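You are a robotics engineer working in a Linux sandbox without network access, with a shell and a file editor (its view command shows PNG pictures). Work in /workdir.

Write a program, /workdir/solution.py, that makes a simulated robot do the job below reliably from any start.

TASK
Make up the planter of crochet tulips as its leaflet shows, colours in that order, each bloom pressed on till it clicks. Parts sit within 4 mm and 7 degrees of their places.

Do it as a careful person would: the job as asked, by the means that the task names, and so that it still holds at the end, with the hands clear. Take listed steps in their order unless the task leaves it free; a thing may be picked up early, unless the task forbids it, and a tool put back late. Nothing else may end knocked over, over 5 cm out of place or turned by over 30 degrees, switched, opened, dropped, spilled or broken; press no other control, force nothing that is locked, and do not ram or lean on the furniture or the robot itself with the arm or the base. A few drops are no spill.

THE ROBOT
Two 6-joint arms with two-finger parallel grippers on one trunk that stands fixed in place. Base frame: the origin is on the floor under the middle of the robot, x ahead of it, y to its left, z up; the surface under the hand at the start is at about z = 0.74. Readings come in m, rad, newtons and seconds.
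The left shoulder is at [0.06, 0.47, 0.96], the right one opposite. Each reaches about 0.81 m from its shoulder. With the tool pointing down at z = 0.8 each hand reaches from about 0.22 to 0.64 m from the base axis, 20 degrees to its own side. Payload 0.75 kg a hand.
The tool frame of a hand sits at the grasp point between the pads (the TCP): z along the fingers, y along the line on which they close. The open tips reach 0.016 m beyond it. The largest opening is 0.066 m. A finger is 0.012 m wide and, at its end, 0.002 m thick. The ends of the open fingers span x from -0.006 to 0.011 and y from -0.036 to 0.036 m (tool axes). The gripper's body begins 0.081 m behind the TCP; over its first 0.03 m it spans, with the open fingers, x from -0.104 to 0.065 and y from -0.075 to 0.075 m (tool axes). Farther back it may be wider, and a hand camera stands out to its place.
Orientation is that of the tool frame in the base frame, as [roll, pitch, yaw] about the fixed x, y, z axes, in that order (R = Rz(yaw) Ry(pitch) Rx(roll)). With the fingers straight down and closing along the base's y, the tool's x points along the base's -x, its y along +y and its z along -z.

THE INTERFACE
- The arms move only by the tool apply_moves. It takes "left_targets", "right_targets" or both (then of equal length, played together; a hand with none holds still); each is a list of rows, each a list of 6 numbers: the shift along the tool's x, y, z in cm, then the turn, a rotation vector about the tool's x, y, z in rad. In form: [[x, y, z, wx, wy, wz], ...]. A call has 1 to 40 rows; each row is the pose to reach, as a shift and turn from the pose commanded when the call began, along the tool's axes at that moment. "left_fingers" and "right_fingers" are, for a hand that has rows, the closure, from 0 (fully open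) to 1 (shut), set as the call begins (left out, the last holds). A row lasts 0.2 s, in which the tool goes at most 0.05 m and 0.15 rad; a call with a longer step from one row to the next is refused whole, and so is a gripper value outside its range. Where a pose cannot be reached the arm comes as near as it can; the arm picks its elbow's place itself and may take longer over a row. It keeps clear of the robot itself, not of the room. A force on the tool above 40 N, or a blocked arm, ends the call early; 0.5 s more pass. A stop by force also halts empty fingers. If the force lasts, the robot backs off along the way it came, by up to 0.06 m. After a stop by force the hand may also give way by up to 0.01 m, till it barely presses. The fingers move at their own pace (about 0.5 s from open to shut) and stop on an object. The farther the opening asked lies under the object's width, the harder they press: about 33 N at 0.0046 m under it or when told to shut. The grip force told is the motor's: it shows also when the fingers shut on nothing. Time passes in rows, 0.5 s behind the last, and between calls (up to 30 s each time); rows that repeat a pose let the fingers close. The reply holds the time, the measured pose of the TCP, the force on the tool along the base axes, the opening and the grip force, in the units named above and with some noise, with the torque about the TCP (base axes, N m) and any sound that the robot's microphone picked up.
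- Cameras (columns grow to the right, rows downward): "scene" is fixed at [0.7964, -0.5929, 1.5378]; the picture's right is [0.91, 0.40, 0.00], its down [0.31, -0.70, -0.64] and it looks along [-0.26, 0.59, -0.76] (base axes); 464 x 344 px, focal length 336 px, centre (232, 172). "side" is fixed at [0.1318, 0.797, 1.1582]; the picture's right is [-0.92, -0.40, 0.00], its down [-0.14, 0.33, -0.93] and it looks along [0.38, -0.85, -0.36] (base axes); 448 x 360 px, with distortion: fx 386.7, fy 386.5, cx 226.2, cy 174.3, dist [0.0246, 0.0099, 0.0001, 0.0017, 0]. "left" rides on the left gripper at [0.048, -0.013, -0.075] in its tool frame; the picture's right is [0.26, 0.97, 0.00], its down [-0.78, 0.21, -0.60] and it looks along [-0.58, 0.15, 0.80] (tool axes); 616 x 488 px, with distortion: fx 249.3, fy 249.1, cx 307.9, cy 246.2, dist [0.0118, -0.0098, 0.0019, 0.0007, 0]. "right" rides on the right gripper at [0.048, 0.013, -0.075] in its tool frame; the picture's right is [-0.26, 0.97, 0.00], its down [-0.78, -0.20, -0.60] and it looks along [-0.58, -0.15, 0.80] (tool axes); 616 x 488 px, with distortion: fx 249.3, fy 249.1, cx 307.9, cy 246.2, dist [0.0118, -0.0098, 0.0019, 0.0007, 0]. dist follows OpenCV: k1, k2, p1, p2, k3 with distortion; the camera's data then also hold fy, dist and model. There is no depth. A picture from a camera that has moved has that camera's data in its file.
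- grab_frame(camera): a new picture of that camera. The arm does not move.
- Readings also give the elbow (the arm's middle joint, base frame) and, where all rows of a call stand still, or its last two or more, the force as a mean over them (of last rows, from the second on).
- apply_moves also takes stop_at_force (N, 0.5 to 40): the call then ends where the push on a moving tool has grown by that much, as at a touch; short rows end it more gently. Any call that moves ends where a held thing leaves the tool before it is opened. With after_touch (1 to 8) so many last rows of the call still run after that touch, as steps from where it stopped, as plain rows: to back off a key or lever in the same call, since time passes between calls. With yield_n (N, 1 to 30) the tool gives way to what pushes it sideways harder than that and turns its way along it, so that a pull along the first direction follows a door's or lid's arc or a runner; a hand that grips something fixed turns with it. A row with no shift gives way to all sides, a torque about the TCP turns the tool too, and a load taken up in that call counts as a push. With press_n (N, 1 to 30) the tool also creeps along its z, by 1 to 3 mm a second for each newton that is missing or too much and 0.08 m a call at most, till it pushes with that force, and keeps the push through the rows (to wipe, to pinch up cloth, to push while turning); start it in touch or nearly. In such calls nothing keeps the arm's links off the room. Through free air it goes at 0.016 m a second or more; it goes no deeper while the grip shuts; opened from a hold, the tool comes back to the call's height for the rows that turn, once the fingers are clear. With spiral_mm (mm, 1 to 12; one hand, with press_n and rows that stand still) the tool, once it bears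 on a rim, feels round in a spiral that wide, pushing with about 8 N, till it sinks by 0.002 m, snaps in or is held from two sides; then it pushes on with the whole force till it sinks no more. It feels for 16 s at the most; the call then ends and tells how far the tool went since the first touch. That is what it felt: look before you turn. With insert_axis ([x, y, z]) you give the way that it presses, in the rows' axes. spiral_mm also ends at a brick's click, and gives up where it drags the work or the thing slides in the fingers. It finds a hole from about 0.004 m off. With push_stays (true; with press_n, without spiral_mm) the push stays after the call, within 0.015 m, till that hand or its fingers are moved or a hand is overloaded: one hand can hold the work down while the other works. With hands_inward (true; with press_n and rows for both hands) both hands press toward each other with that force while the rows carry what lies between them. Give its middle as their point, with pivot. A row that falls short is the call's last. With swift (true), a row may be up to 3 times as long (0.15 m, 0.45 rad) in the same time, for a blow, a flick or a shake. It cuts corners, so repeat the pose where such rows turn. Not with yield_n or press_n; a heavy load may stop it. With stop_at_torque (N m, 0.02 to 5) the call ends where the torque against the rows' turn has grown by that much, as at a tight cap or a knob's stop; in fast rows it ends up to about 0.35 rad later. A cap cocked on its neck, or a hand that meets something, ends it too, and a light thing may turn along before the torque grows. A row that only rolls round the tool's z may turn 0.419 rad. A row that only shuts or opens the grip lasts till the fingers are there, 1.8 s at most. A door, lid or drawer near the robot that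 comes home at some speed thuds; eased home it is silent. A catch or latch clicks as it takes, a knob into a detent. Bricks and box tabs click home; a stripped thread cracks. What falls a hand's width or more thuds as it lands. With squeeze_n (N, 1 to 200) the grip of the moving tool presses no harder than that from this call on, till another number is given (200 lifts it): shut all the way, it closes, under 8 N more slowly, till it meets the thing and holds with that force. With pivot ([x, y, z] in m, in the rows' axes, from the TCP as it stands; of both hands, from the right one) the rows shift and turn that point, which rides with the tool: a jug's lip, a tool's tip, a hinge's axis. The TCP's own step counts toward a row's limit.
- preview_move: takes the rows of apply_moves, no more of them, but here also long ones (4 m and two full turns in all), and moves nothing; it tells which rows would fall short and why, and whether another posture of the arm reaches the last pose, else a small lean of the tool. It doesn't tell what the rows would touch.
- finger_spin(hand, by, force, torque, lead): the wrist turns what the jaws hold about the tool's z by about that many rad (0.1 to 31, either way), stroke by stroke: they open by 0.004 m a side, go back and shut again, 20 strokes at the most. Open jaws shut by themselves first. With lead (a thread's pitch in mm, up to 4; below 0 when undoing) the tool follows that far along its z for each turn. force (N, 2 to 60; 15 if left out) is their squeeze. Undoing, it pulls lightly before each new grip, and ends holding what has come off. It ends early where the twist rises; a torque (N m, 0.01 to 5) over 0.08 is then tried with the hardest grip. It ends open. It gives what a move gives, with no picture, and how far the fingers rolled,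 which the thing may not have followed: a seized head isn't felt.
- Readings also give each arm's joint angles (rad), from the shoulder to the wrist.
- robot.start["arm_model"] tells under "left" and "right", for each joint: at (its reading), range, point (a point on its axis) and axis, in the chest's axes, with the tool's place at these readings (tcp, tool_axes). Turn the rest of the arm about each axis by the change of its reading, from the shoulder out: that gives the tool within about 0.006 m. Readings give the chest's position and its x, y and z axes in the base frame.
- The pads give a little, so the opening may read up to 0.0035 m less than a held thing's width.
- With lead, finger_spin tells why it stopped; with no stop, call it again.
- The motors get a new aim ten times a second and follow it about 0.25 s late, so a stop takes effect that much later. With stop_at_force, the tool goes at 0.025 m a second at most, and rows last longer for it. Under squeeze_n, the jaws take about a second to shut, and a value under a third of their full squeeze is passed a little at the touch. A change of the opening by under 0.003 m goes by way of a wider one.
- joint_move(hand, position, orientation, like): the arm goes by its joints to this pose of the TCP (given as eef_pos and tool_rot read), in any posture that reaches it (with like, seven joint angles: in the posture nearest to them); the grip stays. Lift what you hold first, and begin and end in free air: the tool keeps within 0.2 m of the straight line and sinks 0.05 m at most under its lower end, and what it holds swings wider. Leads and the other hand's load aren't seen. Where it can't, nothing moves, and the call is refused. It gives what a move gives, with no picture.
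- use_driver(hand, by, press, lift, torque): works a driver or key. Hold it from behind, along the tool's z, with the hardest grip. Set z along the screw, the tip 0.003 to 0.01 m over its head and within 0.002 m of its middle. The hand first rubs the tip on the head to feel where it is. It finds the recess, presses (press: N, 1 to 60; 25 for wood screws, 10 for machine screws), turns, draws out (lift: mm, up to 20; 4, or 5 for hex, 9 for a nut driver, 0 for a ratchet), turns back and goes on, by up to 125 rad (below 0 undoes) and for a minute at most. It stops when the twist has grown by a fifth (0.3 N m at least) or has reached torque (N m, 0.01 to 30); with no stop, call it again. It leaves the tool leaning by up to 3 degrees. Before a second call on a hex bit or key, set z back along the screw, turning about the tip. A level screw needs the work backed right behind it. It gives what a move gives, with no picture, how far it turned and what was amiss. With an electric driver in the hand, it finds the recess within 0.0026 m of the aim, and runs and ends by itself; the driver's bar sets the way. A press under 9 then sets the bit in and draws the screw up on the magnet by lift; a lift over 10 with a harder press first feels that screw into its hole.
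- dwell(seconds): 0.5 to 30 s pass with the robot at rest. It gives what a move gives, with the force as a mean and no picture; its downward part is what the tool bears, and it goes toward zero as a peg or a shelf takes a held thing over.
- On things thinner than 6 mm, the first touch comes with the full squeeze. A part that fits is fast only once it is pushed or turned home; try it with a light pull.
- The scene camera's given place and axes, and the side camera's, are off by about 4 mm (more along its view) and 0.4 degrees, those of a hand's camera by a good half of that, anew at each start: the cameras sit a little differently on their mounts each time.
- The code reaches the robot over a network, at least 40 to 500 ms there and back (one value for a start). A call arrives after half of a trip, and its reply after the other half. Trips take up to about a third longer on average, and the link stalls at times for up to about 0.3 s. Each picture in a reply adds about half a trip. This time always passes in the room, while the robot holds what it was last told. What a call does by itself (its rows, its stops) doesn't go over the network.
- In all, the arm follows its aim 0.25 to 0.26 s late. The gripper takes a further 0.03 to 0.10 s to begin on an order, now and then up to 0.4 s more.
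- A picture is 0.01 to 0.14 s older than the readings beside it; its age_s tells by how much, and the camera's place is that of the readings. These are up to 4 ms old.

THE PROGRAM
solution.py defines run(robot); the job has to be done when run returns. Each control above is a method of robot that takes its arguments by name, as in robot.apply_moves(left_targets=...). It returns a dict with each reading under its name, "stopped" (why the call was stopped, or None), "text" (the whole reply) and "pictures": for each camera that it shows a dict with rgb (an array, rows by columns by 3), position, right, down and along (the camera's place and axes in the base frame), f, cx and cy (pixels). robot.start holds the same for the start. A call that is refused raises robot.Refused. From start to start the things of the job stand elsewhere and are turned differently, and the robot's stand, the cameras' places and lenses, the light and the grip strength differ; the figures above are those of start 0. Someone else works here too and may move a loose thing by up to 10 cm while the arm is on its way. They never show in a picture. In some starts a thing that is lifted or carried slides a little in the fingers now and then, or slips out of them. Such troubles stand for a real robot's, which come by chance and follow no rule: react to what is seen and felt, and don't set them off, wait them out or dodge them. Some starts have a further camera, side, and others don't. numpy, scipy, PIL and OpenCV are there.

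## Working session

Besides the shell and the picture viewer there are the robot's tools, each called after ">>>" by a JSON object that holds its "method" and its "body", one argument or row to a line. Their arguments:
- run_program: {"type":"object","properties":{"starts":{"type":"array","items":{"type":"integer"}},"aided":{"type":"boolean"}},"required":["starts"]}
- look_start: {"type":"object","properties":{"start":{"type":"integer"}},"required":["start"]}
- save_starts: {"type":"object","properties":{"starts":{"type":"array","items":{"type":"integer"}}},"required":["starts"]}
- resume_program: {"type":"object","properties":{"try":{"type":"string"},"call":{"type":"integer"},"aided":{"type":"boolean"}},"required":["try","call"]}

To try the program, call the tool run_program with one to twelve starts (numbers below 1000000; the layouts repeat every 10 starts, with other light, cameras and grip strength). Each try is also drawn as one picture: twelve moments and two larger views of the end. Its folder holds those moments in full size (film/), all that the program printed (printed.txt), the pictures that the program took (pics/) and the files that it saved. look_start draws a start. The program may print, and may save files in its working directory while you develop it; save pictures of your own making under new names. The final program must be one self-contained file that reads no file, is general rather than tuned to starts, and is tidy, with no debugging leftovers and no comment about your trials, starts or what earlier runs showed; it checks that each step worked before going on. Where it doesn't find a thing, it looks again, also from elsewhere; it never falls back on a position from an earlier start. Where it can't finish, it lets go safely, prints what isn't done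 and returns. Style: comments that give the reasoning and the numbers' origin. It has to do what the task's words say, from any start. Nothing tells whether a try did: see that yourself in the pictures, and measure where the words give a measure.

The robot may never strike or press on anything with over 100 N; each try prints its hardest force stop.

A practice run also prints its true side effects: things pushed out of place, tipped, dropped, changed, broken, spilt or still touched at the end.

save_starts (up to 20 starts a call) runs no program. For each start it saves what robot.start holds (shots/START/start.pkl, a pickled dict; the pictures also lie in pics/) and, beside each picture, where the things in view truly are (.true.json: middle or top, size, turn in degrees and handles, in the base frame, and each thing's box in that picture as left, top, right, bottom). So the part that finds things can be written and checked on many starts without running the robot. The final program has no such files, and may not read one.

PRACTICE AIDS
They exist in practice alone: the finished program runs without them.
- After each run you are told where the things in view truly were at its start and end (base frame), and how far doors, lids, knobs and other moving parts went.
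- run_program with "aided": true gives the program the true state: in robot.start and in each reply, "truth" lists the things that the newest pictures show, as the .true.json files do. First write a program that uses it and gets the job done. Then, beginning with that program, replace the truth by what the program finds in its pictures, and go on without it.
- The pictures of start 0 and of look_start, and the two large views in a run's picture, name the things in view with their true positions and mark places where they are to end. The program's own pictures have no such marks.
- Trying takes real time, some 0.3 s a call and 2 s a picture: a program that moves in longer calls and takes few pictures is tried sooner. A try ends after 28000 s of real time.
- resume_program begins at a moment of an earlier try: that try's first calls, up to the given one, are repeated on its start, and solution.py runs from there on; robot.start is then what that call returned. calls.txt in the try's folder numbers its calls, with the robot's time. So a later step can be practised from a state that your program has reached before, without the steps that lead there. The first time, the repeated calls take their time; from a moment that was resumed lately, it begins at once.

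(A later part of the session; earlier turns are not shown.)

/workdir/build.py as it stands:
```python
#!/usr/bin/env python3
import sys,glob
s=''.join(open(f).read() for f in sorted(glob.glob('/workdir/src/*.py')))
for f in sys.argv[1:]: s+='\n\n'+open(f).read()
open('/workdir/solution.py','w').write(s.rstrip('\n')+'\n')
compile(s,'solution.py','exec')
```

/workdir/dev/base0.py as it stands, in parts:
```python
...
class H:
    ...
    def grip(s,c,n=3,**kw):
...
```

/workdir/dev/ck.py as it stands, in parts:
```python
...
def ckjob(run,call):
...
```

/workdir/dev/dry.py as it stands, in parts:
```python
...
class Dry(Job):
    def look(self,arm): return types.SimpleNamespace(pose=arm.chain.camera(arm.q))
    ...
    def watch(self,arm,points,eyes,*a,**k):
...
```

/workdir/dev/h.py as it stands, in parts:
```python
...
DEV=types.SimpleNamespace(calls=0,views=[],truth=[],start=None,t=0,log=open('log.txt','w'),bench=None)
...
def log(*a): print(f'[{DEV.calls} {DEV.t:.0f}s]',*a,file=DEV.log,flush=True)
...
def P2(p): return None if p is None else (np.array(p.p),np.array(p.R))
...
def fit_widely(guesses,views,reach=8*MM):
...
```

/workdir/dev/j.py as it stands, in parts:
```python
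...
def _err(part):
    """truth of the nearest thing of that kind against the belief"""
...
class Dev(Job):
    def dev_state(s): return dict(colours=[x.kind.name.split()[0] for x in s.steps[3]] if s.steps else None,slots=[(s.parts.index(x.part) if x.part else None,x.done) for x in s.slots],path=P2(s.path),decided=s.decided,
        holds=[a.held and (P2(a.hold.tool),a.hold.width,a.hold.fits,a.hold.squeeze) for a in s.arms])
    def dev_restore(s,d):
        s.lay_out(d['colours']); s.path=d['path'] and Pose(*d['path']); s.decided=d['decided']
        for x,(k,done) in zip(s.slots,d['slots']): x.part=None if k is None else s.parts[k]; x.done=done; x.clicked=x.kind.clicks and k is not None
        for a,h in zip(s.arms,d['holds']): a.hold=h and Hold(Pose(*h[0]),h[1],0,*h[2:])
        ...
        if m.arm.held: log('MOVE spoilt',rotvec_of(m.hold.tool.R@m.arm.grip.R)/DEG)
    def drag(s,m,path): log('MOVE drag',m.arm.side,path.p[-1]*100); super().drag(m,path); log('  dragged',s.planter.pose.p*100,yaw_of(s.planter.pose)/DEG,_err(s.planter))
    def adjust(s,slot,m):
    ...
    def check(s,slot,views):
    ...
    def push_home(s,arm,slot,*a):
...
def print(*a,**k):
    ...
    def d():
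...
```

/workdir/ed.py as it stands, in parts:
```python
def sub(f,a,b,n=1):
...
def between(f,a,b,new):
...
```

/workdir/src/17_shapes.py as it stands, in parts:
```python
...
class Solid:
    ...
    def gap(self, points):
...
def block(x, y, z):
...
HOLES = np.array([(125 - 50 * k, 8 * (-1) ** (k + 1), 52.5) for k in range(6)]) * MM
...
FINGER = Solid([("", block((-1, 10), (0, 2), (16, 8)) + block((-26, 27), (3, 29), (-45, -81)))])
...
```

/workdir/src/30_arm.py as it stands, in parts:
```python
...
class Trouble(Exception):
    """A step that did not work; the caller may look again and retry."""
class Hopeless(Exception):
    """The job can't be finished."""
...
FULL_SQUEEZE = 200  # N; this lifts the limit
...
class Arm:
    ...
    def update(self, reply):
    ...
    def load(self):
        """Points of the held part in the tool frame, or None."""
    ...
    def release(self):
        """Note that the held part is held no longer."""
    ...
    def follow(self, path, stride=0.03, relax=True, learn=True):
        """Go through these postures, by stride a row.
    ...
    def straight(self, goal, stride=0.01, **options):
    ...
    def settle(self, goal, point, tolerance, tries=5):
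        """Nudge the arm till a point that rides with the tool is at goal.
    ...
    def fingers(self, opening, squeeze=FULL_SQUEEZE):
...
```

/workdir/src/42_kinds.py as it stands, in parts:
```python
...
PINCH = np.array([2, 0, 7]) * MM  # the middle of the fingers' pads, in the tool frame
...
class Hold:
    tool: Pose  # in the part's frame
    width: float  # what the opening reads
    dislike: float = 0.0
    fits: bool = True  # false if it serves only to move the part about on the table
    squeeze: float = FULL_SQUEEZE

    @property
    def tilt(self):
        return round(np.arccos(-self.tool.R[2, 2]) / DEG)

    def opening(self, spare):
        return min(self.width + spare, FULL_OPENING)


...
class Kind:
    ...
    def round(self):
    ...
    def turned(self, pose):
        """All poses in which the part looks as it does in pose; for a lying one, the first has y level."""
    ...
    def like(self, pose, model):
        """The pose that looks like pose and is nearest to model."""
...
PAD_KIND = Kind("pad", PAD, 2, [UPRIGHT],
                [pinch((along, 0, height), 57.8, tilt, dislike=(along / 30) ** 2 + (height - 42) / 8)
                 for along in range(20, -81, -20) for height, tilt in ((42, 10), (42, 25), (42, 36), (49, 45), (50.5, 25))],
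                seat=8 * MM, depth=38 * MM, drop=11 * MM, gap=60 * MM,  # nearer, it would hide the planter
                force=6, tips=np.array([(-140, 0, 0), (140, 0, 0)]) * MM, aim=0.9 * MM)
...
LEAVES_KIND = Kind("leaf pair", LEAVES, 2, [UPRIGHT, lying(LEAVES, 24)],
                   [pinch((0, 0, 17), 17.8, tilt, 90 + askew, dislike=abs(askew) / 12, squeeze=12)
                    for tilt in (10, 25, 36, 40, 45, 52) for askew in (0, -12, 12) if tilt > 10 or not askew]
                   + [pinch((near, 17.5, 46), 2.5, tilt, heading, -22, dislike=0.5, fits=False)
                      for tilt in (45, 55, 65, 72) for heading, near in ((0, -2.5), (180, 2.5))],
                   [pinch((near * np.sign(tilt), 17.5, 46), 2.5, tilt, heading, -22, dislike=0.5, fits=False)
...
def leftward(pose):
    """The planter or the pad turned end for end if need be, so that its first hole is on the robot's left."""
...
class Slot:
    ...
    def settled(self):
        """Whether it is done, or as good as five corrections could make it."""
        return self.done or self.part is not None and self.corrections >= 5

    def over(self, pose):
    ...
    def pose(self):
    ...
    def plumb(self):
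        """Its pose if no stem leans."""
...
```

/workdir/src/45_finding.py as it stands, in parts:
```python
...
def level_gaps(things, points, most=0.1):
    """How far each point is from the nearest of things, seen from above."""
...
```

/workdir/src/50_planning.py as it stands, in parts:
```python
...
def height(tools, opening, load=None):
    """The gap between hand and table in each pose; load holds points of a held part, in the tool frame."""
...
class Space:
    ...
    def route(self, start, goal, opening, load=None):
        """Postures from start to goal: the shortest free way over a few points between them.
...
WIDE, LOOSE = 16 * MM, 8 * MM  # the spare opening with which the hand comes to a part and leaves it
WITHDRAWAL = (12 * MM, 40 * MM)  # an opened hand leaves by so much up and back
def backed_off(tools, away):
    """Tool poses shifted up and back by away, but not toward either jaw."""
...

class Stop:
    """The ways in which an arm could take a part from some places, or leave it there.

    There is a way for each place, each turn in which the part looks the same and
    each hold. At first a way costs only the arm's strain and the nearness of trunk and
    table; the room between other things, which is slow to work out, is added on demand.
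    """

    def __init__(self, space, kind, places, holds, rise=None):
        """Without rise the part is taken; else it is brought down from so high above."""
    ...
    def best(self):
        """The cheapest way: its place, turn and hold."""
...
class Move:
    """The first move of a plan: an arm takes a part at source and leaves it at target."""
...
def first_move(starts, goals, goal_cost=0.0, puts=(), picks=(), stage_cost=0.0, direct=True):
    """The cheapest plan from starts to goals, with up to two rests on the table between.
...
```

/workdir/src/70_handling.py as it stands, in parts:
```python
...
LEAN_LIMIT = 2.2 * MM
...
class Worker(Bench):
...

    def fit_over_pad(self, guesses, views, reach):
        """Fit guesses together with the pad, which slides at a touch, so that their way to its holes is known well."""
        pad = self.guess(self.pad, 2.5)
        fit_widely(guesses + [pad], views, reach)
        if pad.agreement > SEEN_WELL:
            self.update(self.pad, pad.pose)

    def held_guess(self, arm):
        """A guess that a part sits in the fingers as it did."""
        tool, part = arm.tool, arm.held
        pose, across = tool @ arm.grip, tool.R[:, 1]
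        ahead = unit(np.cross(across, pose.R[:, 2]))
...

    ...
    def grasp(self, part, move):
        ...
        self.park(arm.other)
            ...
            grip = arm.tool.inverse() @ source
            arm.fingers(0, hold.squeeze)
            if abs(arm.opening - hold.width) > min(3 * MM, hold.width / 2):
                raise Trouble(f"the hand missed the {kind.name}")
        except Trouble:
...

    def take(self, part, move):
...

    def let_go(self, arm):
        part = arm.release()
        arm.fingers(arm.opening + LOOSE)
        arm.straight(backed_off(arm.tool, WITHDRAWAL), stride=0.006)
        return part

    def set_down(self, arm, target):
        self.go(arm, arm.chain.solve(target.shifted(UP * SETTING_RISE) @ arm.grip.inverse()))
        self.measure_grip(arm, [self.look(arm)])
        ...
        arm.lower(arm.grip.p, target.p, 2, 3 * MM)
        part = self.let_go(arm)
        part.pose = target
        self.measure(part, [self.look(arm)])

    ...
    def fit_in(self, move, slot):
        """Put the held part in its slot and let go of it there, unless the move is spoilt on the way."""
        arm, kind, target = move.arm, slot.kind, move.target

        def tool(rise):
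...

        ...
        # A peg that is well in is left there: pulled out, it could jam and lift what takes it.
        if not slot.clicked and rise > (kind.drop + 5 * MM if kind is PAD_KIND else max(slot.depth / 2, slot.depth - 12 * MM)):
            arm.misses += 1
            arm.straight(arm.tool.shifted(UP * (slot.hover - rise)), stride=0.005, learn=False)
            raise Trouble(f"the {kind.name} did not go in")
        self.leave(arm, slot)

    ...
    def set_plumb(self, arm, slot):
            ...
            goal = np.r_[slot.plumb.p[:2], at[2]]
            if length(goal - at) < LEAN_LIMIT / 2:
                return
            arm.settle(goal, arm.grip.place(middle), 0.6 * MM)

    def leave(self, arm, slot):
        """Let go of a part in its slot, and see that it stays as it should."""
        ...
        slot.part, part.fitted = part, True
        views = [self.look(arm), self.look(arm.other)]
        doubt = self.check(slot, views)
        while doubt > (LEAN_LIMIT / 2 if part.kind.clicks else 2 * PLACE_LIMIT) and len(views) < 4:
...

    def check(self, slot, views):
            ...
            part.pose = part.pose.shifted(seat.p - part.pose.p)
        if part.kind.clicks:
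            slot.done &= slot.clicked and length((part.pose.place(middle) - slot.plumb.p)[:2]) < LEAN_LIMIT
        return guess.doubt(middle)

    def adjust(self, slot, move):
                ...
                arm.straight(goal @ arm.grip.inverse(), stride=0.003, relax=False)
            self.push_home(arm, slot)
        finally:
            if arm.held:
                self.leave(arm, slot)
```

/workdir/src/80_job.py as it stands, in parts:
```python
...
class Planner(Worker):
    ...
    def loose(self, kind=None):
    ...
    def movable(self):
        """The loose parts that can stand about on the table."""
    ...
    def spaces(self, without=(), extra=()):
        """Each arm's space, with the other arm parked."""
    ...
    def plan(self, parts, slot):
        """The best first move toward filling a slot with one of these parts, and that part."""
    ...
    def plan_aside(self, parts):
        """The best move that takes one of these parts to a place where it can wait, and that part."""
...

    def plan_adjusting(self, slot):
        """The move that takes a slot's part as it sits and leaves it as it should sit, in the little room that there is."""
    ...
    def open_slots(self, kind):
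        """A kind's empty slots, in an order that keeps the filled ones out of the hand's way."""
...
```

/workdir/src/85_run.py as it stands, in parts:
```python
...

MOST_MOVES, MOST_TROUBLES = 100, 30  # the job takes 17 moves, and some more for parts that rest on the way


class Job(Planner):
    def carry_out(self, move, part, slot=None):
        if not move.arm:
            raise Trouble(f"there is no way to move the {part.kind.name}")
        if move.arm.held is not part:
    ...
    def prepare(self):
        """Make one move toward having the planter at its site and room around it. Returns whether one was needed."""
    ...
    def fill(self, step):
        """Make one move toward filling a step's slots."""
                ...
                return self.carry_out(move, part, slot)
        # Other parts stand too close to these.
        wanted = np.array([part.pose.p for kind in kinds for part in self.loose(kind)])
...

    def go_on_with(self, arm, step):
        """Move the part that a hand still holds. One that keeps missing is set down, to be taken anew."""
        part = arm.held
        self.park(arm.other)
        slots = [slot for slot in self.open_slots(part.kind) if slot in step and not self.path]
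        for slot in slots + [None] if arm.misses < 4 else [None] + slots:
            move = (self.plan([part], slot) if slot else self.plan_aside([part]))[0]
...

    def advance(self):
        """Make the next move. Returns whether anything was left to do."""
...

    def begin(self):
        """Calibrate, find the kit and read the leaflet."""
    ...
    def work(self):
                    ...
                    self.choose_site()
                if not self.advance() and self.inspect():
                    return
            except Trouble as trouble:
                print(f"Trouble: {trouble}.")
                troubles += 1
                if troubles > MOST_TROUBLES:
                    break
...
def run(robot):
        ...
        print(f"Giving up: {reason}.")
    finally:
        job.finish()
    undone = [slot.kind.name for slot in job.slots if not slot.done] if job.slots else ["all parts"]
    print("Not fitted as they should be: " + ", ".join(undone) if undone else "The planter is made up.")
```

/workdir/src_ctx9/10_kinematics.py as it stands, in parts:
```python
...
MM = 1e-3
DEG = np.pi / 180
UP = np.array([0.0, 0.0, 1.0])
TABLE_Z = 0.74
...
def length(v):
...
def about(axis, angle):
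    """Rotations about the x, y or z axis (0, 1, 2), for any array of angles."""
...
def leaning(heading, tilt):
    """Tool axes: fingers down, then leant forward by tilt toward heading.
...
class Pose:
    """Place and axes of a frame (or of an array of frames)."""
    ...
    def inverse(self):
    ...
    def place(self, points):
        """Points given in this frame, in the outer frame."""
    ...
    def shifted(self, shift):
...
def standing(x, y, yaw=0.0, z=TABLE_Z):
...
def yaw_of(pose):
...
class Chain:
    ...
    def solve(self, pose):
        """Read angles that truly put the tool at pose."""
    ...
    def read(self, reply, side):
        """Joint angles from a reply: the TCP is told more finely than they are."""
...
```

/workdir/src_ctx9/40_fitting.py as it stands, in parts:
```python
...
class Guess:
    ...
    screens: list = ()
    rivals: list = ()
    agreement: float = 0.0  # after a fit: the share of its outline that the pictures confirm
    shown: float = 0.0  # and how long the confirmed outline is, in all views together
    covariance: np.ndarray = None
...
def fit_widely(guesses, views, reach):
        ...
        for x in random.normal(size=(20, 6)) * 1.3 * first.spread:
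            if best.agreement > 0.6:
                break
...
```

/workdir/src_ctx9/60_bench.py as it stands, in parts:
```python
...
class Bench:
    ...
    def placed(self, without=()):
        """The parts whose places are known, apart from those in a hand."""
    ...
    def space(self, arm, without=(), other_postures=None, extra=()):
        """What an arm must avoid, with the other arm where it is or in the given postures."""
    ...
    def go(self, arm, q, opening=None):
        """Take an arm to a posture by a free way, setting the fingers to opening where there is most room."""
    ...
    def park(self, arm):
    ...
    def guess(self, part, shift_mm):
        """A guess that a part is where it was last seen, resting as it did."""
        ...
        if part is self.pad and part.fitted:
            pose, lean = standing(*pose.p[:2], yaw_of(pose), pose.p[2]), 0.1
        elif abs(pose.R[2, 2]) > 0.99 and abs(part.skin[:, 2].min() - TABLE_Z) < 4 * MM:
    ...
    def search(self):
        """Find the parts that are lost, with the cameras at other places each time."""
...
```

```bash
cd /workdir && cp -r src src_ctx10
cat ed.py; python3 - <<'E'
from ed import *
sub('40','''    rivals: list = ()
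    agreement''','''    rivals: list = ()
    firm: bool = False  # true if it is not to be looked for farther away
    agreement''')
sub('40','if best.agreement > 0.6:','if best.agreement > 0.6 or guess.firm:')
sub('60','pose, lean = standing(*pose.p[:2], yaw_of(pose), pose.p[2]), 0.1','pose, lean = standing(*pose.p[:2], yaw_of(pose), TABLE_Z + PAD_KIND.seat), 0.1')
between('70','    def fit_over_pad(','    def held_guess','''    def fit_over_pad(self, guesses, views, reach):
        """Fit guesses together with the pad, so that their way to its holes is known well.

        The pad slides by a mm or two at a touch, but scraps of its outline between the leaves can't tell that.
        """
        pad = replace(self.guess(self.pad, 1.2), firm=True)
        fit_widely(guesses + [pad], views, reach)
        if pad.agreement > 0.6 and pad.shown > 120 * MM:
            self.update(self.pad, pad.pose)

''')
sub('70','''            if length(goal - at) < LEAN_LIMIT / 2:
                return
            arm.settle(goal, arm.grip.place(middle), 0.6 * MM)
''','''            if length(goal - at) < LEAN_LIMIT / 2 or arm.settle(goal, arm.grip.place(middle), 0.6 * MM, tries=4) > 2 * MM:
                return
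''')
sub('70','''        if part.kind.clicks:
            slot.done &= slot.clicked and length''','''        if part.kind.clicks:  # the click tells its height, and the stem its tilt
            slot.done = slot.clicked and length''')
E
grep -n "def leaning" -A8 src/10_kinematics.py; sed -n 1,40p src/10_kinematics.py
```

```text
def sub(f,a,b,n=1):
    f=f if '/' in f else __import__('glob').glob(f'/workdir/src/{f}*')[0]
    s=open(f).read(); assert s.count(a)>=1,(f,a)
    if n==1: assert s.count(a)==1,(f,a,s.count(a))
    open(f,'w').write(s.replace(a,b))
def between(f,a,b,new):
    f=f if '/' in f else __import__('glob').glob(f'/workdir/src/{f}*')[0]
    s=open(f).read(); assert s.count(a)==1,(f,a,s.count(a)); i=s.index(a); j=s.index(b,i+1) if b else len(s)
    open(f,'w').write(s[:i]+new+s[j:])
74:def leaning(heading, tilt):
75-    """Tool axes: fingers down, then leant forward by tilt toward heading.
76-
77-    The fingers close along a level line and the camera is on the underside,
78-    from where it sees the foot of a held part and what lies below it.
79-    """
80-    heading, tilt = np.broadcast_arrays(heading, tilt)
81-    return about(2, heading) @ about(1, np.pi - tilt)
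82-
import contextlib
import itertools
from dataclasses import dataclass, field, replace
from functools import cached_property, lru_cache

import cv2
import numpy as np
from scipy import ndimage, sparse
from scipy.optimize import least_squares, linear_sum_assignment
from scipy.spatial import ConvexHull, cKDTree
from scipy.spatial.transform import Rotation

# ----------------------------------------------------------------------------
# Geometry helpers. Lengths are in m and angles in rad, in the base frame.
# ----------------------------------------------------------------------------

MM = 1e-3
DEG = np.pi / 180
UP = np.array([0.0, 0.0, 1.0])
TABLE_Z = 0.74


def unit(v):
    v = np.asarray(v, float)
    return v / np.maximum(np.linalg.norm(v, axis=-1, keepdims=True), 1e-12)


def length(v):
    return np.linalg.norm(v, axis=-1)


def wrap(angle, period=2 * np.pi):
    return (angle + period / 2) % period - period / 2


def turn(rotvec):
    return Rotation.from_rotvec(rotvec).as_matrix()


def rotvec_of(R):
```

```bash
cd /workdir && python3 - <<'E'
from ed import *
between('70','    def let_go(','    def set_down','''    def let_go(self, arm):
        """Open the hand and draw it back. One that has lost its part stays shut, so as not to push it over."""
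        if arm.held:
            arm.release()
            arm.fingers(arm.opening + LOOSE)
        arm.straight(backed_off(arm.tool, WITHDRAWAL), stride=0.006)

''')
sub('70','''        part = self.let_go(arm)
        part.pose = target
''','''        part = arm.held
        self.let_go(arm)
        part.pose = target
''')
sub('70','''        finally:
            if arm.held:
                self.let_go(arm)
''','''        finally:
            self.let_go(arm)
''')
sub('70','''        arm, kind, target = move.arm, slot.kind, move.target
''','''        arm, part, kind, target = move.arm, move.arm.held, slot.kind, move.target
''')
sub('70','''        except Trouble as trouble:
            if not arm.held:
                raise
            print(f"While fitting''','''        except Trouble as trouble:
            print(f"While fitting''')
sub('70','''        if not slot.clicked and rise > (kind.drop + 5 * MM if kind is PAD_KIND else max(slot.depth / 2, slot.depth - 12 * MM)):
''','''        well_in = rise < (kind.drop + 5 * MM if kind is PAD_KIND else max(slot.depth / 2, slot.depth - 12 * MM))
        if arm.held and not (slot.clicked or well_in):
''')
sub('70','''            raise Trouble(f"the {kind.name} did not go in")
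        self.leave(arm, slot)''','''            raise Trouble(f"the {kind.name} did not go in")
        self.leave(arm, slot, part)''')
between('70','    def leave(','        views = [self.look(arm), self.look(arm.other)]\n        doubt','''    def leave(self, arm, slot, part):
        """Let go of a part in its slot, and see that it stays as it should."""
        held, seat = arm.held, slot.pose
        self.let_go(arm)
        pose = part.pose.shifted(-UP * part.kind.drop) if held else Pose(seat.p, part.pose.R)  # it may have fallen in
        part.pose = leftward(pose) if part is self.pad else part.kind.like(pose, seat)
        slot.part, part.fitted, part.lost = part, True, False
''')
sub('70','''            self.push_home(arm, slot)
        finally:
            if arm.held:
                self.leave(arm, slot)''','''            self.push_home(arm, slot)
        except Trouble as trouble:
            print(f"While adjusting the {kind.name}: {trouble}.")
        self.leave(arm, slot, slot.part)''')
sub('70','''            arm.fingers(0, hold.squeeze)
''','''            arm.fingers(0, hold.squeeze)
            hold = replace(hold, width=max(arm.opening, 2.5 * MM)) if hold.rough else hold
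''')
sub('42','''    squeeze: float = FULL_SQUEEZE
''','''    squeeze: float = FULL_SQUEEZE
    rough: bool = False  # true if the part may turn as the jaws shut, so that its width is not known
''')
sub('50','''class Stop:
''','''def rough_holds(part):
    """Any pinches that the open hand can get round, for a part that lies so that no proper hold can be had."""
    kind, holds = part.kind, []
    pose, skin = kind.turned(part.pose)[0], part.skin
    spots = pose.place([hull.points.mean(0) for hull in kind.shape.hulls])
    for spot, heading, tilt, bank, reach in itertools.product(spots, range(0, 360, 15), (10, 30, 45), (0, -15, 15), (12, 33)):
        R = leaning(heading * DEG, tilt * DEG) @ about(0, bank * DEG)
        tool = Pose(spot - R @ PINCH, R)
        tool = tool.shifted(UP * max(2 * MM - height(tool, 2 * reach * MM), 0))
        x, y, z = tool.local(skin).T / MM
        caught = y[(x > 0) & (x < 9) & (z > 4) & (z < 15) & (np.abs(y) < reach)] * MM
        if len(caught) < 4:
            continue
        tool = tool.shifted(R[:, 1] * (caught.min() + caught.max()) / 2)
        dislike = (length(spot - pose.place(kind.shape.middle)) / (40 * MM)) ** 2 + abs(bank) / 15
        hold = Hold(pose.inverse() @ tool, np.ptp(caught), dislike, fits=False, squeeze=12, rough=True)
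        local = np.vstack([backed_off(tool, np.multiply(kind.approach, share)).local(skin) for share in (0, 0.2, 0.5)])
        local[:, 1] = np.abs(local[:, 1]) - hold.opening(WIDE) / 2
        holds += [hold] * bool(FINGER.gap(local).min() > 2 * MM)
    return holds


class Stop:
''')
sub('80','''    def plan_adjusting(''','''    def plan_rough(self, part):
        """The move that gets hold of a part somehow, so that it can be laid down at a better place."""
        holds = rough_holds(part)
        starts = [Stop(space, part.kind, part.pose[None], holds) for space in self.spaces([part]) if holds]
        return first_move(starts, starts) if holds else Move()

    def plan_adjusting(''')
between('85','        # Other parts stand too close','    def go_on_with','''        # Other parts stand too close to these, or they lie awkwardly.
        wanted = [part for kind in kinds for part in self.loose(kind)]
        places = np.array([part.pose.p for part in wanted])
        gaps = {part: level_gaps(part.skin, places, 0.15).min() for part in self.movable() if part not in wanted}
        for neighbour in sorted(gaps, key=gaps.get):
            move = self.plan_aside([neighbour])[0] if gaps[neighbour] < 0.15 else Move()
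            if move.arm:
                return self.carry_out(move, neighbour)
        for part in wanted:
            move = self.plan_rough(part)
            if move.arm:
                return self.take(part, move)
        for part in wanted:
            part.lost = True  # it may lie otherwise than it seemed to
        raise Trouble(f"there is no way to fit the {part.kind.name}")

''')
between('85','    def advance(','    def begin(','''    def correct(self, slot):
        """Adjust a part that seems to sit badly, if a second look agrees."""
        self.inspect([slot])
        if not slot.done:
            slot.corrections += 1
            move, self.inspected = self.plan_adjusting(slot), None
            if move.arm:
                self.adjust(slot, move)

    def advance(self):
        """Make the next move. Returns whether anything was left to do."""
        step = next((step for step in self.steps if not all(slot.settled for slot in step)), [])
        holder = next((arm for arm in self.arms if arm.held), None)
        askew = next((slot for slot in step if slot.part and not slot.settled), None)
        if holder:
            self.go_on_with(holder, step)
        elif askew:
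            self.correct(askew)
        elif step != self.inspected:  # parts may have been brushed or have sunk aside; a stem sits well if its bloom does
            self.inspect([slot for later in self.steps[2:] for slot in later if slot.part])
            self.inspected = step
        elif not step:
            return False
        elif self.pad.fitted or not self.prepare():
            self.fill(step)
        return True

    def inspect(self, slots):
        """Measure the parts in these slots anew, from two sides and from so far that the pad shows too."""
        views, spots = [], []
        for slot in slots:
            spot = np.r_[slot.plumb.p[:2], self.pad.pose.place(HOLES[0])[2]]
            if all(length(spot - other) > 70 * MM for other in spots):  # a picture takes in the next holes too
                spots.append(spot)
                arm, eyes = min(self.arms, key=lambda arm: length(arm.chain.shoulder - spot)), []
                self.park(arm.other)
                for _ in range(2):
                    views.append(self.watch(arm, spot + np.outer([0, 60, 120], UP) * MM, eyes, 0.2, self.parts))
                    eyes.append(views[-1].pose.p)
        for slot in slots:
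            self.check(slot, views)

''')
sub('85','if not self.advance() and self.inspect():','if not self.advance():')
sub('85','''class Job(Planner):
''','''class Job(Planner):
    inspected = None  # the step before which all earlier work has been looked over

''')
E
cat dev/few.py; sed -n '/def work/,/Hopeless("too/p' src/85_run.py
```

```text
MOST_TROUBLES=6
    def work(self):
        troubles = 0
        for _ in range(MOST_MOVES):
            try:
                self.decided &= not self.planter.lost
                if self.planter.lost or not any(arm.held for arm in self.arms):
                    self.search()
                if not self.decided and not self.pad.fitted:
                    self.choose_site()
                if not self.advance():
                    return
            except Trouble as trouble:
                print(f"Trouble: {trouble}.")
                troubles += 1
                if troubles > MOST_TROUBLES:
                    break
                for arm in sorted(self.arms, key=lambda arm: arm.held is not None):
                    self.retreat(arm)
        raise Hopeless("too much went wrong")
```

```bash
cd /workdir && export OMP_NUM_THREADS=1 OPENBLAS_NUM_THREADS=1; python3 - <<'E'
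from ed import *
sub('85','''        self.inspect([slot])
        if not slot.done:
            slot.corrections += 1
''','''        slot.corrections += 1
        self.inspect([slot])
        if not slot.done:
''')
sub('85','''            self.inspect([slot for later in self.steps[2:] for slot in later if slot.part])
            self.inspected = step
''','''            self.inspected = step
            self.inspect([slot for later in self.steps[2:] for slot in later if slot.part])
''')
sub('85','MOST_MOVES, MOST_TROUBLES = 100, 30  # the job takes 17 moves, and some more for parts that rest on the way','MOST_MOVES, MOST_TROUBLES = 120, 30  # the job takes 17 moves, and as many again for rests and checks')
sub('42','as five corrections could make it."""\n        return self.done or self.part is not None and self.corrections >= 5','as six corrections could make it."""\n        return self.done or self.part is not None and self.corrections >= 6')
E
cat > dev/mc2.py <<'E'
exec(open('/workdir/dev/ck.py').read())
bad=pickle.load(open('/workdir/data/bad%s.pkl'%sys.argv[1],'rb'))
if sys.argv[1]=='0': bad+=[('049_start104',233,1,None,None,0),('049_start109',687,None,None,None,0)]
for run,call,k,p,R,alone in bad:
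    b=ckjob(run,call)
    for a in b.arms: a.q=a.parked
    part=b.parts[k] if k else b.loose(LEAVES_KIND)[0]
    if p is not None: part.pose=Pose(p,R)
    t0=time.time(); H=rough_holds(part); t1=time.time()-t0; m=b.plan_rough(part); s=''
    if m.arm:
        t=m.source@m.hold.tool; s='%s %.1f h%d t%d w%.0f at %s'%(m.arm.side,m.cost,np.arctan2(t.R[1,2],t.R[0,2])/DEG,np.arccos(-t.R[2,2])/DEG,m.hold.width/MM,(m.hold.tool.place(PINCH)/MM).round())
        a=m.arm; a.held,a.hold,a.grip=part,m.hold,m.hold.tool.inverse(); a.q=a.chain.solve(t.shifted(UP*.03)); part.pose=a.tool@a.grip
        slots=b.open_slots(part.kind); t0=time.time()
        m2=(b.plan([part],slots[0]) if slots[0].below.part and not b.path else b.plan_aside([part]))[0]; s+=' then %.1f %s %.0fs'%(m2.cost,m2.arm and (m2.target.p[:2]*100).round(),time.time()-t0)
    others=np.vstack([b.clutter.skin]+[x.skin for x in b.placed([part])]); others=others[others[:,2]<.83]
    print(run[-3:],call,part.kind.name,(part.pose.p[:2]*100).round(),'gap %d'%(level_gaps(others,part.skin).min()/MM),len(H),'%.1fs'%t1,s or 'NONE',flush=True)
E
(timeout 560 python3 dev/mc2.py 0 > /tmp/a.txt 2>&1 & timeout 560 python3 dev/mc2.py 5 > /tmp/b.txt 2>&1; wait); cat /tmp/a.txt /tmp/b.txt | cut -c1-200 | head -60
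```

```text
100 615 leaf pair [72. 24.] gap 58 1058 0.8s left 6.0 h-5 t46 w33 at [-9.  2. 17.] then 11.6 [62. 30.] 5s
100 615 leaf pair [73. 25.] gap 15 1058 0.9s left 2.4 h-13 t33 w2 at [-12. -18.  46.] then 10.5 [63. 34.] 3s
100 636 leaf pair [65. 26.] gap 40 1071 0.8s left 2.3 h1 t33 w23 at [-13.   4.  25.] then 10.3 [62. 27.] 3s
100 1055 toadstool [41. 14.] gap 11 335 0.3s left 0.8 h-5 t39 w41 at [ 3. -3. 41.] then 5.2 [37. 12.] 5s
102 66 red bloom [63.  3.] gap 45 435 0.2s NONE
102 66 red bloom [65.  9.] gap 22 435 0.2s NONE
102 66 red bloom [61.  2.] gap 24 435 0.2s NONE
102 508 leaf pair [69.  7.] gap 35 1066 1.1s left 5.7 h-59 t45 w1 at [ -7. -27.  65.] then 13.2 [47. 39.] 4s
102 784 toadstool [72. 31.] gap 16 346 0.3s left 2.7 h-38 t41 w38 at [ 9.  4. 36.] then 5.7 [60. 45.] 4s
102 784 toadstool [71. 43.] gap 100 345 0.3s left 1.6 h-14 t29 w41 at [ 3. -4. 42.] then 5.9 [63. 46.] 6s
102 784 toadstool [75. 37.] gap 100 341 0.3s left 2.0 h-30 t45 w31 at [ 0. -2. 48.] then 6.0 [62. 40.] 4s
103 642 leaf pair [72. 45.] gap 40 1055 0.8s left 3.3 h-24 t46 w27 at [-12.  -1.  31.] then 10.8 [60. 50.] 3s
103 642 leaf pair [75. 52.] gap 100 1055 0.9s left 4.5 h-9 t46 w26 at [-12.  -2.  28.] then 10.9 [58. 48.] 3s
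104 233 pad [ 23. -34.] gap 5 16 4.7s right 5.6 h141 t16 w55 at [-25.   3.  54.] then 3.9 [ 31. -34.] 1s
109 687 leaf pair [72. 42.] gap 16 1114 0.8s left 3.1 h-13 t33 w28 at [-11.   2.  11.] then 10.8 [61. 49.] 3s
105 475 leaf pair [72. 38.] gap 100 1067 0.8s left 3.3 h9 t46 w26 at [-12.   1.  30.] then 10.9 [51. 31.] 4s
105 515 leaf pair [73. 31.] gap 100 1067 1.1s left 4.6 h-39 t46 w24 at [-9.  3.  5.] then 11.0 [56. 29.] 4s
105 534 leaf pair [65. 22.] gap 12 1067 0.9s left 2.4 h1 t33 w23 at [-13.   4.  26.] then 10.5 [62. 27.] 3s
105 766 toadstool [44.  3.] gap 33 339 0.3s left 1.3 h-1 t15 w41 at [ 9. -3. 37.] then 4.8 [37.  9.] 5s
106 525 leaf pair [64. 32.] gap 43 1064 0.8s left 2.3 h-58 t33 w23 at [-13.   4.  26.] then 10.8 [51. 31.] 4s
106 545 leaf pair [68. 31.] gap 10 1061 0.9s left 2.2 h-12 t17 w26 at [-13.  -2.  29.] then 10.7 [63. 34.] 4s
107 538 leaf pair [71. 32.] gap 38 1066 0.9s left 2.4 h16 t33 w27 at [-14.  -1.  31.] then 10.9 [63. 34.] 3s
107 538 leaf pair [71. 28.] gap 14 1066 0.8s left 2.4 h-28 t33 w9 at [-12. -11.  30.] then 11.3 [46. 31.] 4s
107 757 purple bloom [65.  1.] gap 25 433 0.2s NONE
107 869 toadstool [64. 23.] gap 10 343 0.3s left 2.4 h-47 t35 w26 at [ 15. -10.  31.] then 5.0 [58. 30.] 4s
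108 143 pad [24. 39.] gap 8 12 5.0s left 2.3 h118 t33 w56 at [-25.   3.  54.] then 2.7 [27. 43.] 1s
108 432 leaf pair [56.  9.] gap 30 1060 0.8s left 3.5 h-72 t17 w20 at [-9. -2. 15.] then 11.6 [33. 28.] 4s
108 432 leaf pair [55. 10.] gap 41 1060 1.0s left 2.2 h-1 t33 w27 at [-14.  -2.  32.] then 11.2 [45. 38.] 4s
108 940 purple bloom [72.  8.] gap 8 434 0.2s NONE
108 940 purple bloom [71.  2.] gap 8 435 0.2s NONE
108 940 purple bloom [66. -0.] gap 61 434 0.2s NONE
108 1053 toadstool [64. 12.] gap 49 344 0.3s left 2.2 h0 t45 w36 at [ 2.  3. 45.] then 6.0 [60. 36.] 4s
108 1053 toadstool [60. 10.] gap 100 336 0.3s left 1.8 h-50 t39 w34 at [10.  3. 34.] then 5.6 [49. 37.] 4s
108 1053 toadstool [72. 13.] gap 16 341 0.3s left 3.0 h-14 t45 w34 at [ 0.  1. 49.] then 5.8 [60.  7.] 4s
108 1053 toadstool [66. 20.] gap 17 347 0.4s left 2.5 h-35 t35 w39 at [ 5. -6. 37.] then 5.5 [58. 34.] 4s
109 412 leaf pair [70. 47.] gap 29 1063 1.2s left 2.5 h-46 t33 w21 at [-13.  -5.  26.] then 10.6 [55. 52.] 3s
109 412 leaf pair [72. 48.] gap 45 1063 0.8s left 3.1 h-13 t33 w28 at [-12.   1.  11.] then 10.6 [63. 59.] 3s
```

```bash
cd /workdir && export OMP_NUM_THREADS=1 OPENBLAS_NUM_THREADS=1; python3 - <<'E'
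from ed import *
between('50','def rough_holds(','class Stop:','''def rough_holds(part):
    """Any pinches that the open hand can get round, for a part that lies so that no proper hold can be had.

    A pinch is judged by nine lines from pad to pad: most must pass through the part, about equally far.
    """
    kind, skin, holds = part.kind, part.skin, []
    pose, across = kind.turned(part.pose)[0], np.arange(-33, 34) * MM
    lines = np.array(block((1 * MM, 4.5 * MM, 8 * MM), across, (5 * MM, 9.5 * MM, 14 * MM)))
    spots = pose.place([hull.points.mean(0) for hull in kind.shape.hulls] + [hold.tool.place(PINCH) for hold in kind.holds[::5]])
    for spot, heading, tilt, bank in itertools.product(spots, range(0, 360, 15), (10, 30, 45), (0, -15, 15)):
        R = leaning(heading * DEG, tilt * DEG) @ about(0, bank * DEG)
        tool = Pose(spot - R @ PINCH, R)
        tool = tool.shifted(UP * max(2 * MM - height(tool, 40 * MM), 0))
        inside = kind.shape.gap(pose.local(tool.place(lines))).reshape(3, -1, 3) < 0.3 * MM
        pieces, _ = ndimage.label(inside.any((0, 2)))  # of two blades, only the one at the spot is meant
        inside &= (pieces == pieces[np.argmax((pieces > 0) / (np.abs(across) + MM))])[:, None]
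        hit = inside.any(1)
        if hit.sum() < 6:
            continue
        first, last = across[inside.argmax(1)[hit]], -across[inside[:, ::-1].argmax(1)[hit]]
        tool = tool.shifted(R[:, 1] * (first.min() + last.max()) / 2)
        dislike = ((np.ptp(first) + np.ptp(last)) / (8 * MM)) ** 2 + (9 - hit.sum()) / 2 + length(pose.local(spot) - kind.shape.middle) / (30 * MM)
        hold = Hold(pose.inverse() @ tool, last.max() - first.min(), dislike, fits=False, squeeze=12, rough=True)
        local = np.vstack([backed_off(tool, np.multiply(kind.approach, share)).local(skin) for share in (0, 0.2, 0.5)])
        local[:, 1] = np.abs(local[:, 1]) - hold.opening(WIDE) / 2
        holds += [hold] * bool(dislike < 8 and FINGER.gap(local).min() > 2 * MM)
    return holds


''')
sub('dev/mc2.py',"s='%s %.1f h%d t%d w%.0f at %s'%(m.arm.side,m.cost,","s='%s %.1f d%.1f h%d t%d w%.0f at %s'%(m.arm.side,m.cost,m.hold.dislike,")
sub('dev/mc2.py',"        a=m.arm; a.held","        s+=' axis %d'%(np.arctan2(*part.pose.R[1::-1,2 if part.pose.R[2,2]<.9 else 0])/DEG)\n    if 0:\n        a=m.arm; a.held")
E
(timeout 560 python3 dev/mc2.py 0 > /tmp/a.txt 2>&1 & timeout 560 python3 dev/mc2.py 5 > /tmp/b.txt 2>&1; wait); cat /tmp/a.txt /tmp/b.txt | grep -v bloom | cut -c1-200 | head -60
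```

```text
100 615 leaf pair [72. 24.] gap 58 677 1.3s NONE
100 615 leaf pair [73. 25.] gap 15 677 1.4s left 5.9 d1.1 h0 t29 w4 at [ -5. -18.  47.] axis -144
100 636 leaf pair [65. 26.] gap 40 677 1.8s left 6.2 d1.4 h20 t46 w3 at [ -9. -18.  46.] axis 44
100 1055 toadstool [41. 14.] gap 11 576 0.5s left 3.5 d1.8 h30 t54 w30 at [ 1. -1. 46.] axis -115
102 508 leaf pair [69.  7.] gap 35 691 2.4s left 6.8 d1.4 h-50 t46 w3 at [ -9. -18.  47.] axis 149
102 784 toadstool [72. 31.] gap 16 575 0.5s left 7.4 d2.1 h-39 t35 w31 at [ 1. -0. 46.] axis -83
102 784 toadstool [71. 43.] gap 100 571 0.5s left 4.5 d1.9 h-21 t56 w39 at [ 1.  3. 39.] axis 100
102 784 toadstool [75. 37.] gap 100 569 0.5s left 3.6 d1.8 h-31 t55 w31 at [ 1.  0. 46.] axis 111
103 642 leaf pair [72. 45.] gap 40 684 1.6s left 6.3 d1.0 h-14 t45 w28 at [-4. -1. 31.] axis -22
103 642 leaf pair [75. 52.] gap 100 684 1.3s left 7.7 d1.9 h-14 t45 w22 at [-3. -1. 16.] axis -22
104 233 pad [ 23. -34.] gap 5 84 6.3s right 3.1 d2.5 h147 t17 w61 at [-60.  -0.  42.] axis 95
109 687 leaf pair [72. 42.] gap 16 670 1.2s left 5.9 d2.2 h31 t33 w7 at [ -7. -12.  29.] axis -90
105 475 leaf pair [72. 38.] gap 100 673 1.3s left 5.9 d1.0 h14 t45 w28 at [-4. -1. 30.] axis 12
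105 515 leaf pair [73. 31.] gap 100 679 1.3s left 7.1 d1.4 h0 t45 w21 at [-3.  0. 17.] axis 3
105 534 leaf pair [65. 22.] gap 12 672 1.3s left 7.3 d2.4 h0 t45 w2 at [ -7. -27.  64.] axis 40
105 766 toadstool [44.  3.] gap 33 582 0.5s right 3.4 d1.2 h46 t32 w33 at [ 0.  0. 50.] axis 57
106 525 leaf pair [64. 32.] gap 43 672 1.3s left 5.1 d0.8 h-14 t29 w26 at [-4. -0. 28.] axis -18
106 545 leaf pair [68. 31.] gap 10 664 1.3s left 6.1 d0.9 h15 t9 w3 at [ -4. -17.  47.] axis -130
107 538 leaf pair [71. 32.] gap 38 671 1.4s left 5.5 d1.3 h14 t29 w5 at [ -5. -17.  47.] axis -128
107 538 leaf pair [71. 28.] gap 14 671 1.4s left 6.3 d1.4 h14 t29 w6 at [ -4. -11.  29.] axis -128
107 869 toadstool [64. 23.] gap 10 571 0.5s left 7.1 d3.1 h-68 t43 w42 at [ 6. -3. 37.] axis 15
108 143 pad [24. 39.] gap 8 95 3.9s left 1.4 d0.9 h147 t17 w61 at [ 0.  0. 42.] axis 95
108 432 leaf pair [56.  9.] gap 30 670 1.4s left 6.7 d1.8 h-107 t17 w3 at [-8. 16. 47.] axis 176
108 432 leaf pair [55. 10.] gap 41 670 1.2s left 5.5 d0.9 h-14 t29 w4 at [ -5. -18.  47.] axis -3
108 1053 toadstool [64. 12.] gap 49 579 0.5s left 6.1 d2.8 h-37 t38 w45 at [ 3.  0. 37.] axis 58
108 1053 toadstool [60. 10.] gap 100 577 0.8s left 4.2 d2.1 h-50 t39 w30 at [ 2. -0. 46.] axis -86
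108 1053 toadstool [72. 13.] gap 16 569 0.5s left 6.1 d2.1 h-28 t40 w30 at [ 1. -1. 47.] axis -173
108 1053 toadstool [66. 20.] gap 17 581 0.5s left 3.9 d1.3 h-25 t38 w29 at [ 2. -0. 46.] axis 8
109 412 leaf pair [70. 47.] gap 29 678 1.3s left 6.7 d2.6 h2 t17 w4 at [ -8. -18.  46.] axis -89
109 412 leaf pair [72. 48.] gap 45 678 1.3s left 6.7 d2.6 h2 t17 w4 at [ -8. -18.  46.] axis -89
```

```bash
cd /workdir && export OMP_NUM_THREADS=1 OPENBLAS_NUM_THREADS=1; python3 - <<'E'
from ed import *
sub('dev/j.py',"path=P2(s.path),decided=s.decided,","path=P2(s.path),decided=s.decided,inspected=s.steps.index(s.inspected) if s.inspected else None,")
sub('dev/j.py',"s.decided=d['decided']\n","s.decided=d['decided']; s.inspected=None if d.get('inspected') is None else s.steps[d['inspected']]\n")
sub('dev/j.py',"    def drag(s,m,path)","""    def plan_rough(s,part):
        m=super().plan_rough(part)
        if m.arm: t=m.source@m.hold.tool; log('MOVE rough',part.kind.name,m.arm.side,'%.1f d%.1f w%.0f'%(m.cost,m.hold.dislike,m.hold.width/MM),'from',part.pose.p*100,'h%d t%d'%(np.arctan2(t.R[1,2],t.R[0,2])/DEG,np.arccos(-t.R[2,2])/DEG),'at',m.hold.tool.place(PINCH)/MM)
        return m
    def drag(s,m,path)""")
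E
cat > dev/drop.py <<'E'
# forced drops: DROPS = {kind word: which carry of that kind (1-based)}; set by a later script or here
START=int(os.getcwd().split('start')[-1]); RND=np.random.default_rng(START)
DEV.carries={}
def _go(self,arm,q,opening=None):
    if arm.held and length(arm.chain.tool(q).p-arm.tool.p)>0.08 and not DEV.__dict__.get('inpark'):
        k=arm.held.kind.name.split()[-1]; n=DEV.carries[k]=DEV.carries.get(k,0)+1
        if n in DROPS.get(k,()):
            path=self.space(arm).route(arm.q,q,arm.opening,arm.load); f=RND.uniform(*globals().get('SHARE',(.15,.95))); arm.follow(path[:int(len(path)*f)+1]); part=arm.held
            log('MOVE DROP',part.kind.name,'%.2f'%f,(arm.tool@arm.grip).p*100,'yaw %d'%(yaw_of(arm.tool@arm.grip)/DEG))
            arm.fingers(arm.opening+8*MM); 
            try: arm.fingers(0)
            finally: DEV.dropped=part
    Bench.go(self,arm,q,opening)
Dev.go=_go
def _search(self):
    lost=[p for p in self.parts if p.lost]
    try: Job.search(self)
    finally:
        for p in lost: log('MOVE found' if not p.lost else 'MOVE NOT found',p.kind.name,p.pose.p*100,'up',p.pose.R[2],_err(p))
Dev.search=_search
def _adv(self):
    if STOP(self): raise Hopeless('dev: stop')
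    return _adv0(self)
_adv0=Dev.advance; Dev.advance=_adv
E
cat > dev/d1.py <<'E'
DROPS={'pad':(1+START%2,) if START%3 else (1,)}; MOST_TROUBLES=3
STOP=lambda j:j.pad.fitted
E
./build.py dev/h.py dev/j.py dev/drop.py dev/d1.py && (timeout 500 python3 dev/dry.py 3 | cut -c1-600)
```

```text
3 site [42,4,72] 50s wh>[53,-19]:R2.8 pa>[28,38]:L3.3 to>[49,51]:L5.6 DRAG:L0.1@0[42,4,72] pa:L1.2 (27,97) (43,127) st:L0.0 (21,98) st:L0.4 (21,98) st:L0.4 (21,98) st:L0.5 (21,113) st:L0.0 (21,98) le>[44,50]:L5.5 le:L2.3 (21,99) le:L2.1 (21,114) le:L4.7 (21,116) le>[63,56]:L5.7 le:L2.1 (21,114) le>[65,47]:L6.7 le:L2.1 (17,114) (19,89) (19,89) (19,89) re:L0.1 (21,112) ye:R1.5 (17,101) pu:R0.0 (21,108) wh:R0.0 (21,108) pi:L0.0 (21,113) (19,74) (24,89) (19,89) to:L0.7 (21,99) (19,74) (24,89) (19,89) DONE 118s
```

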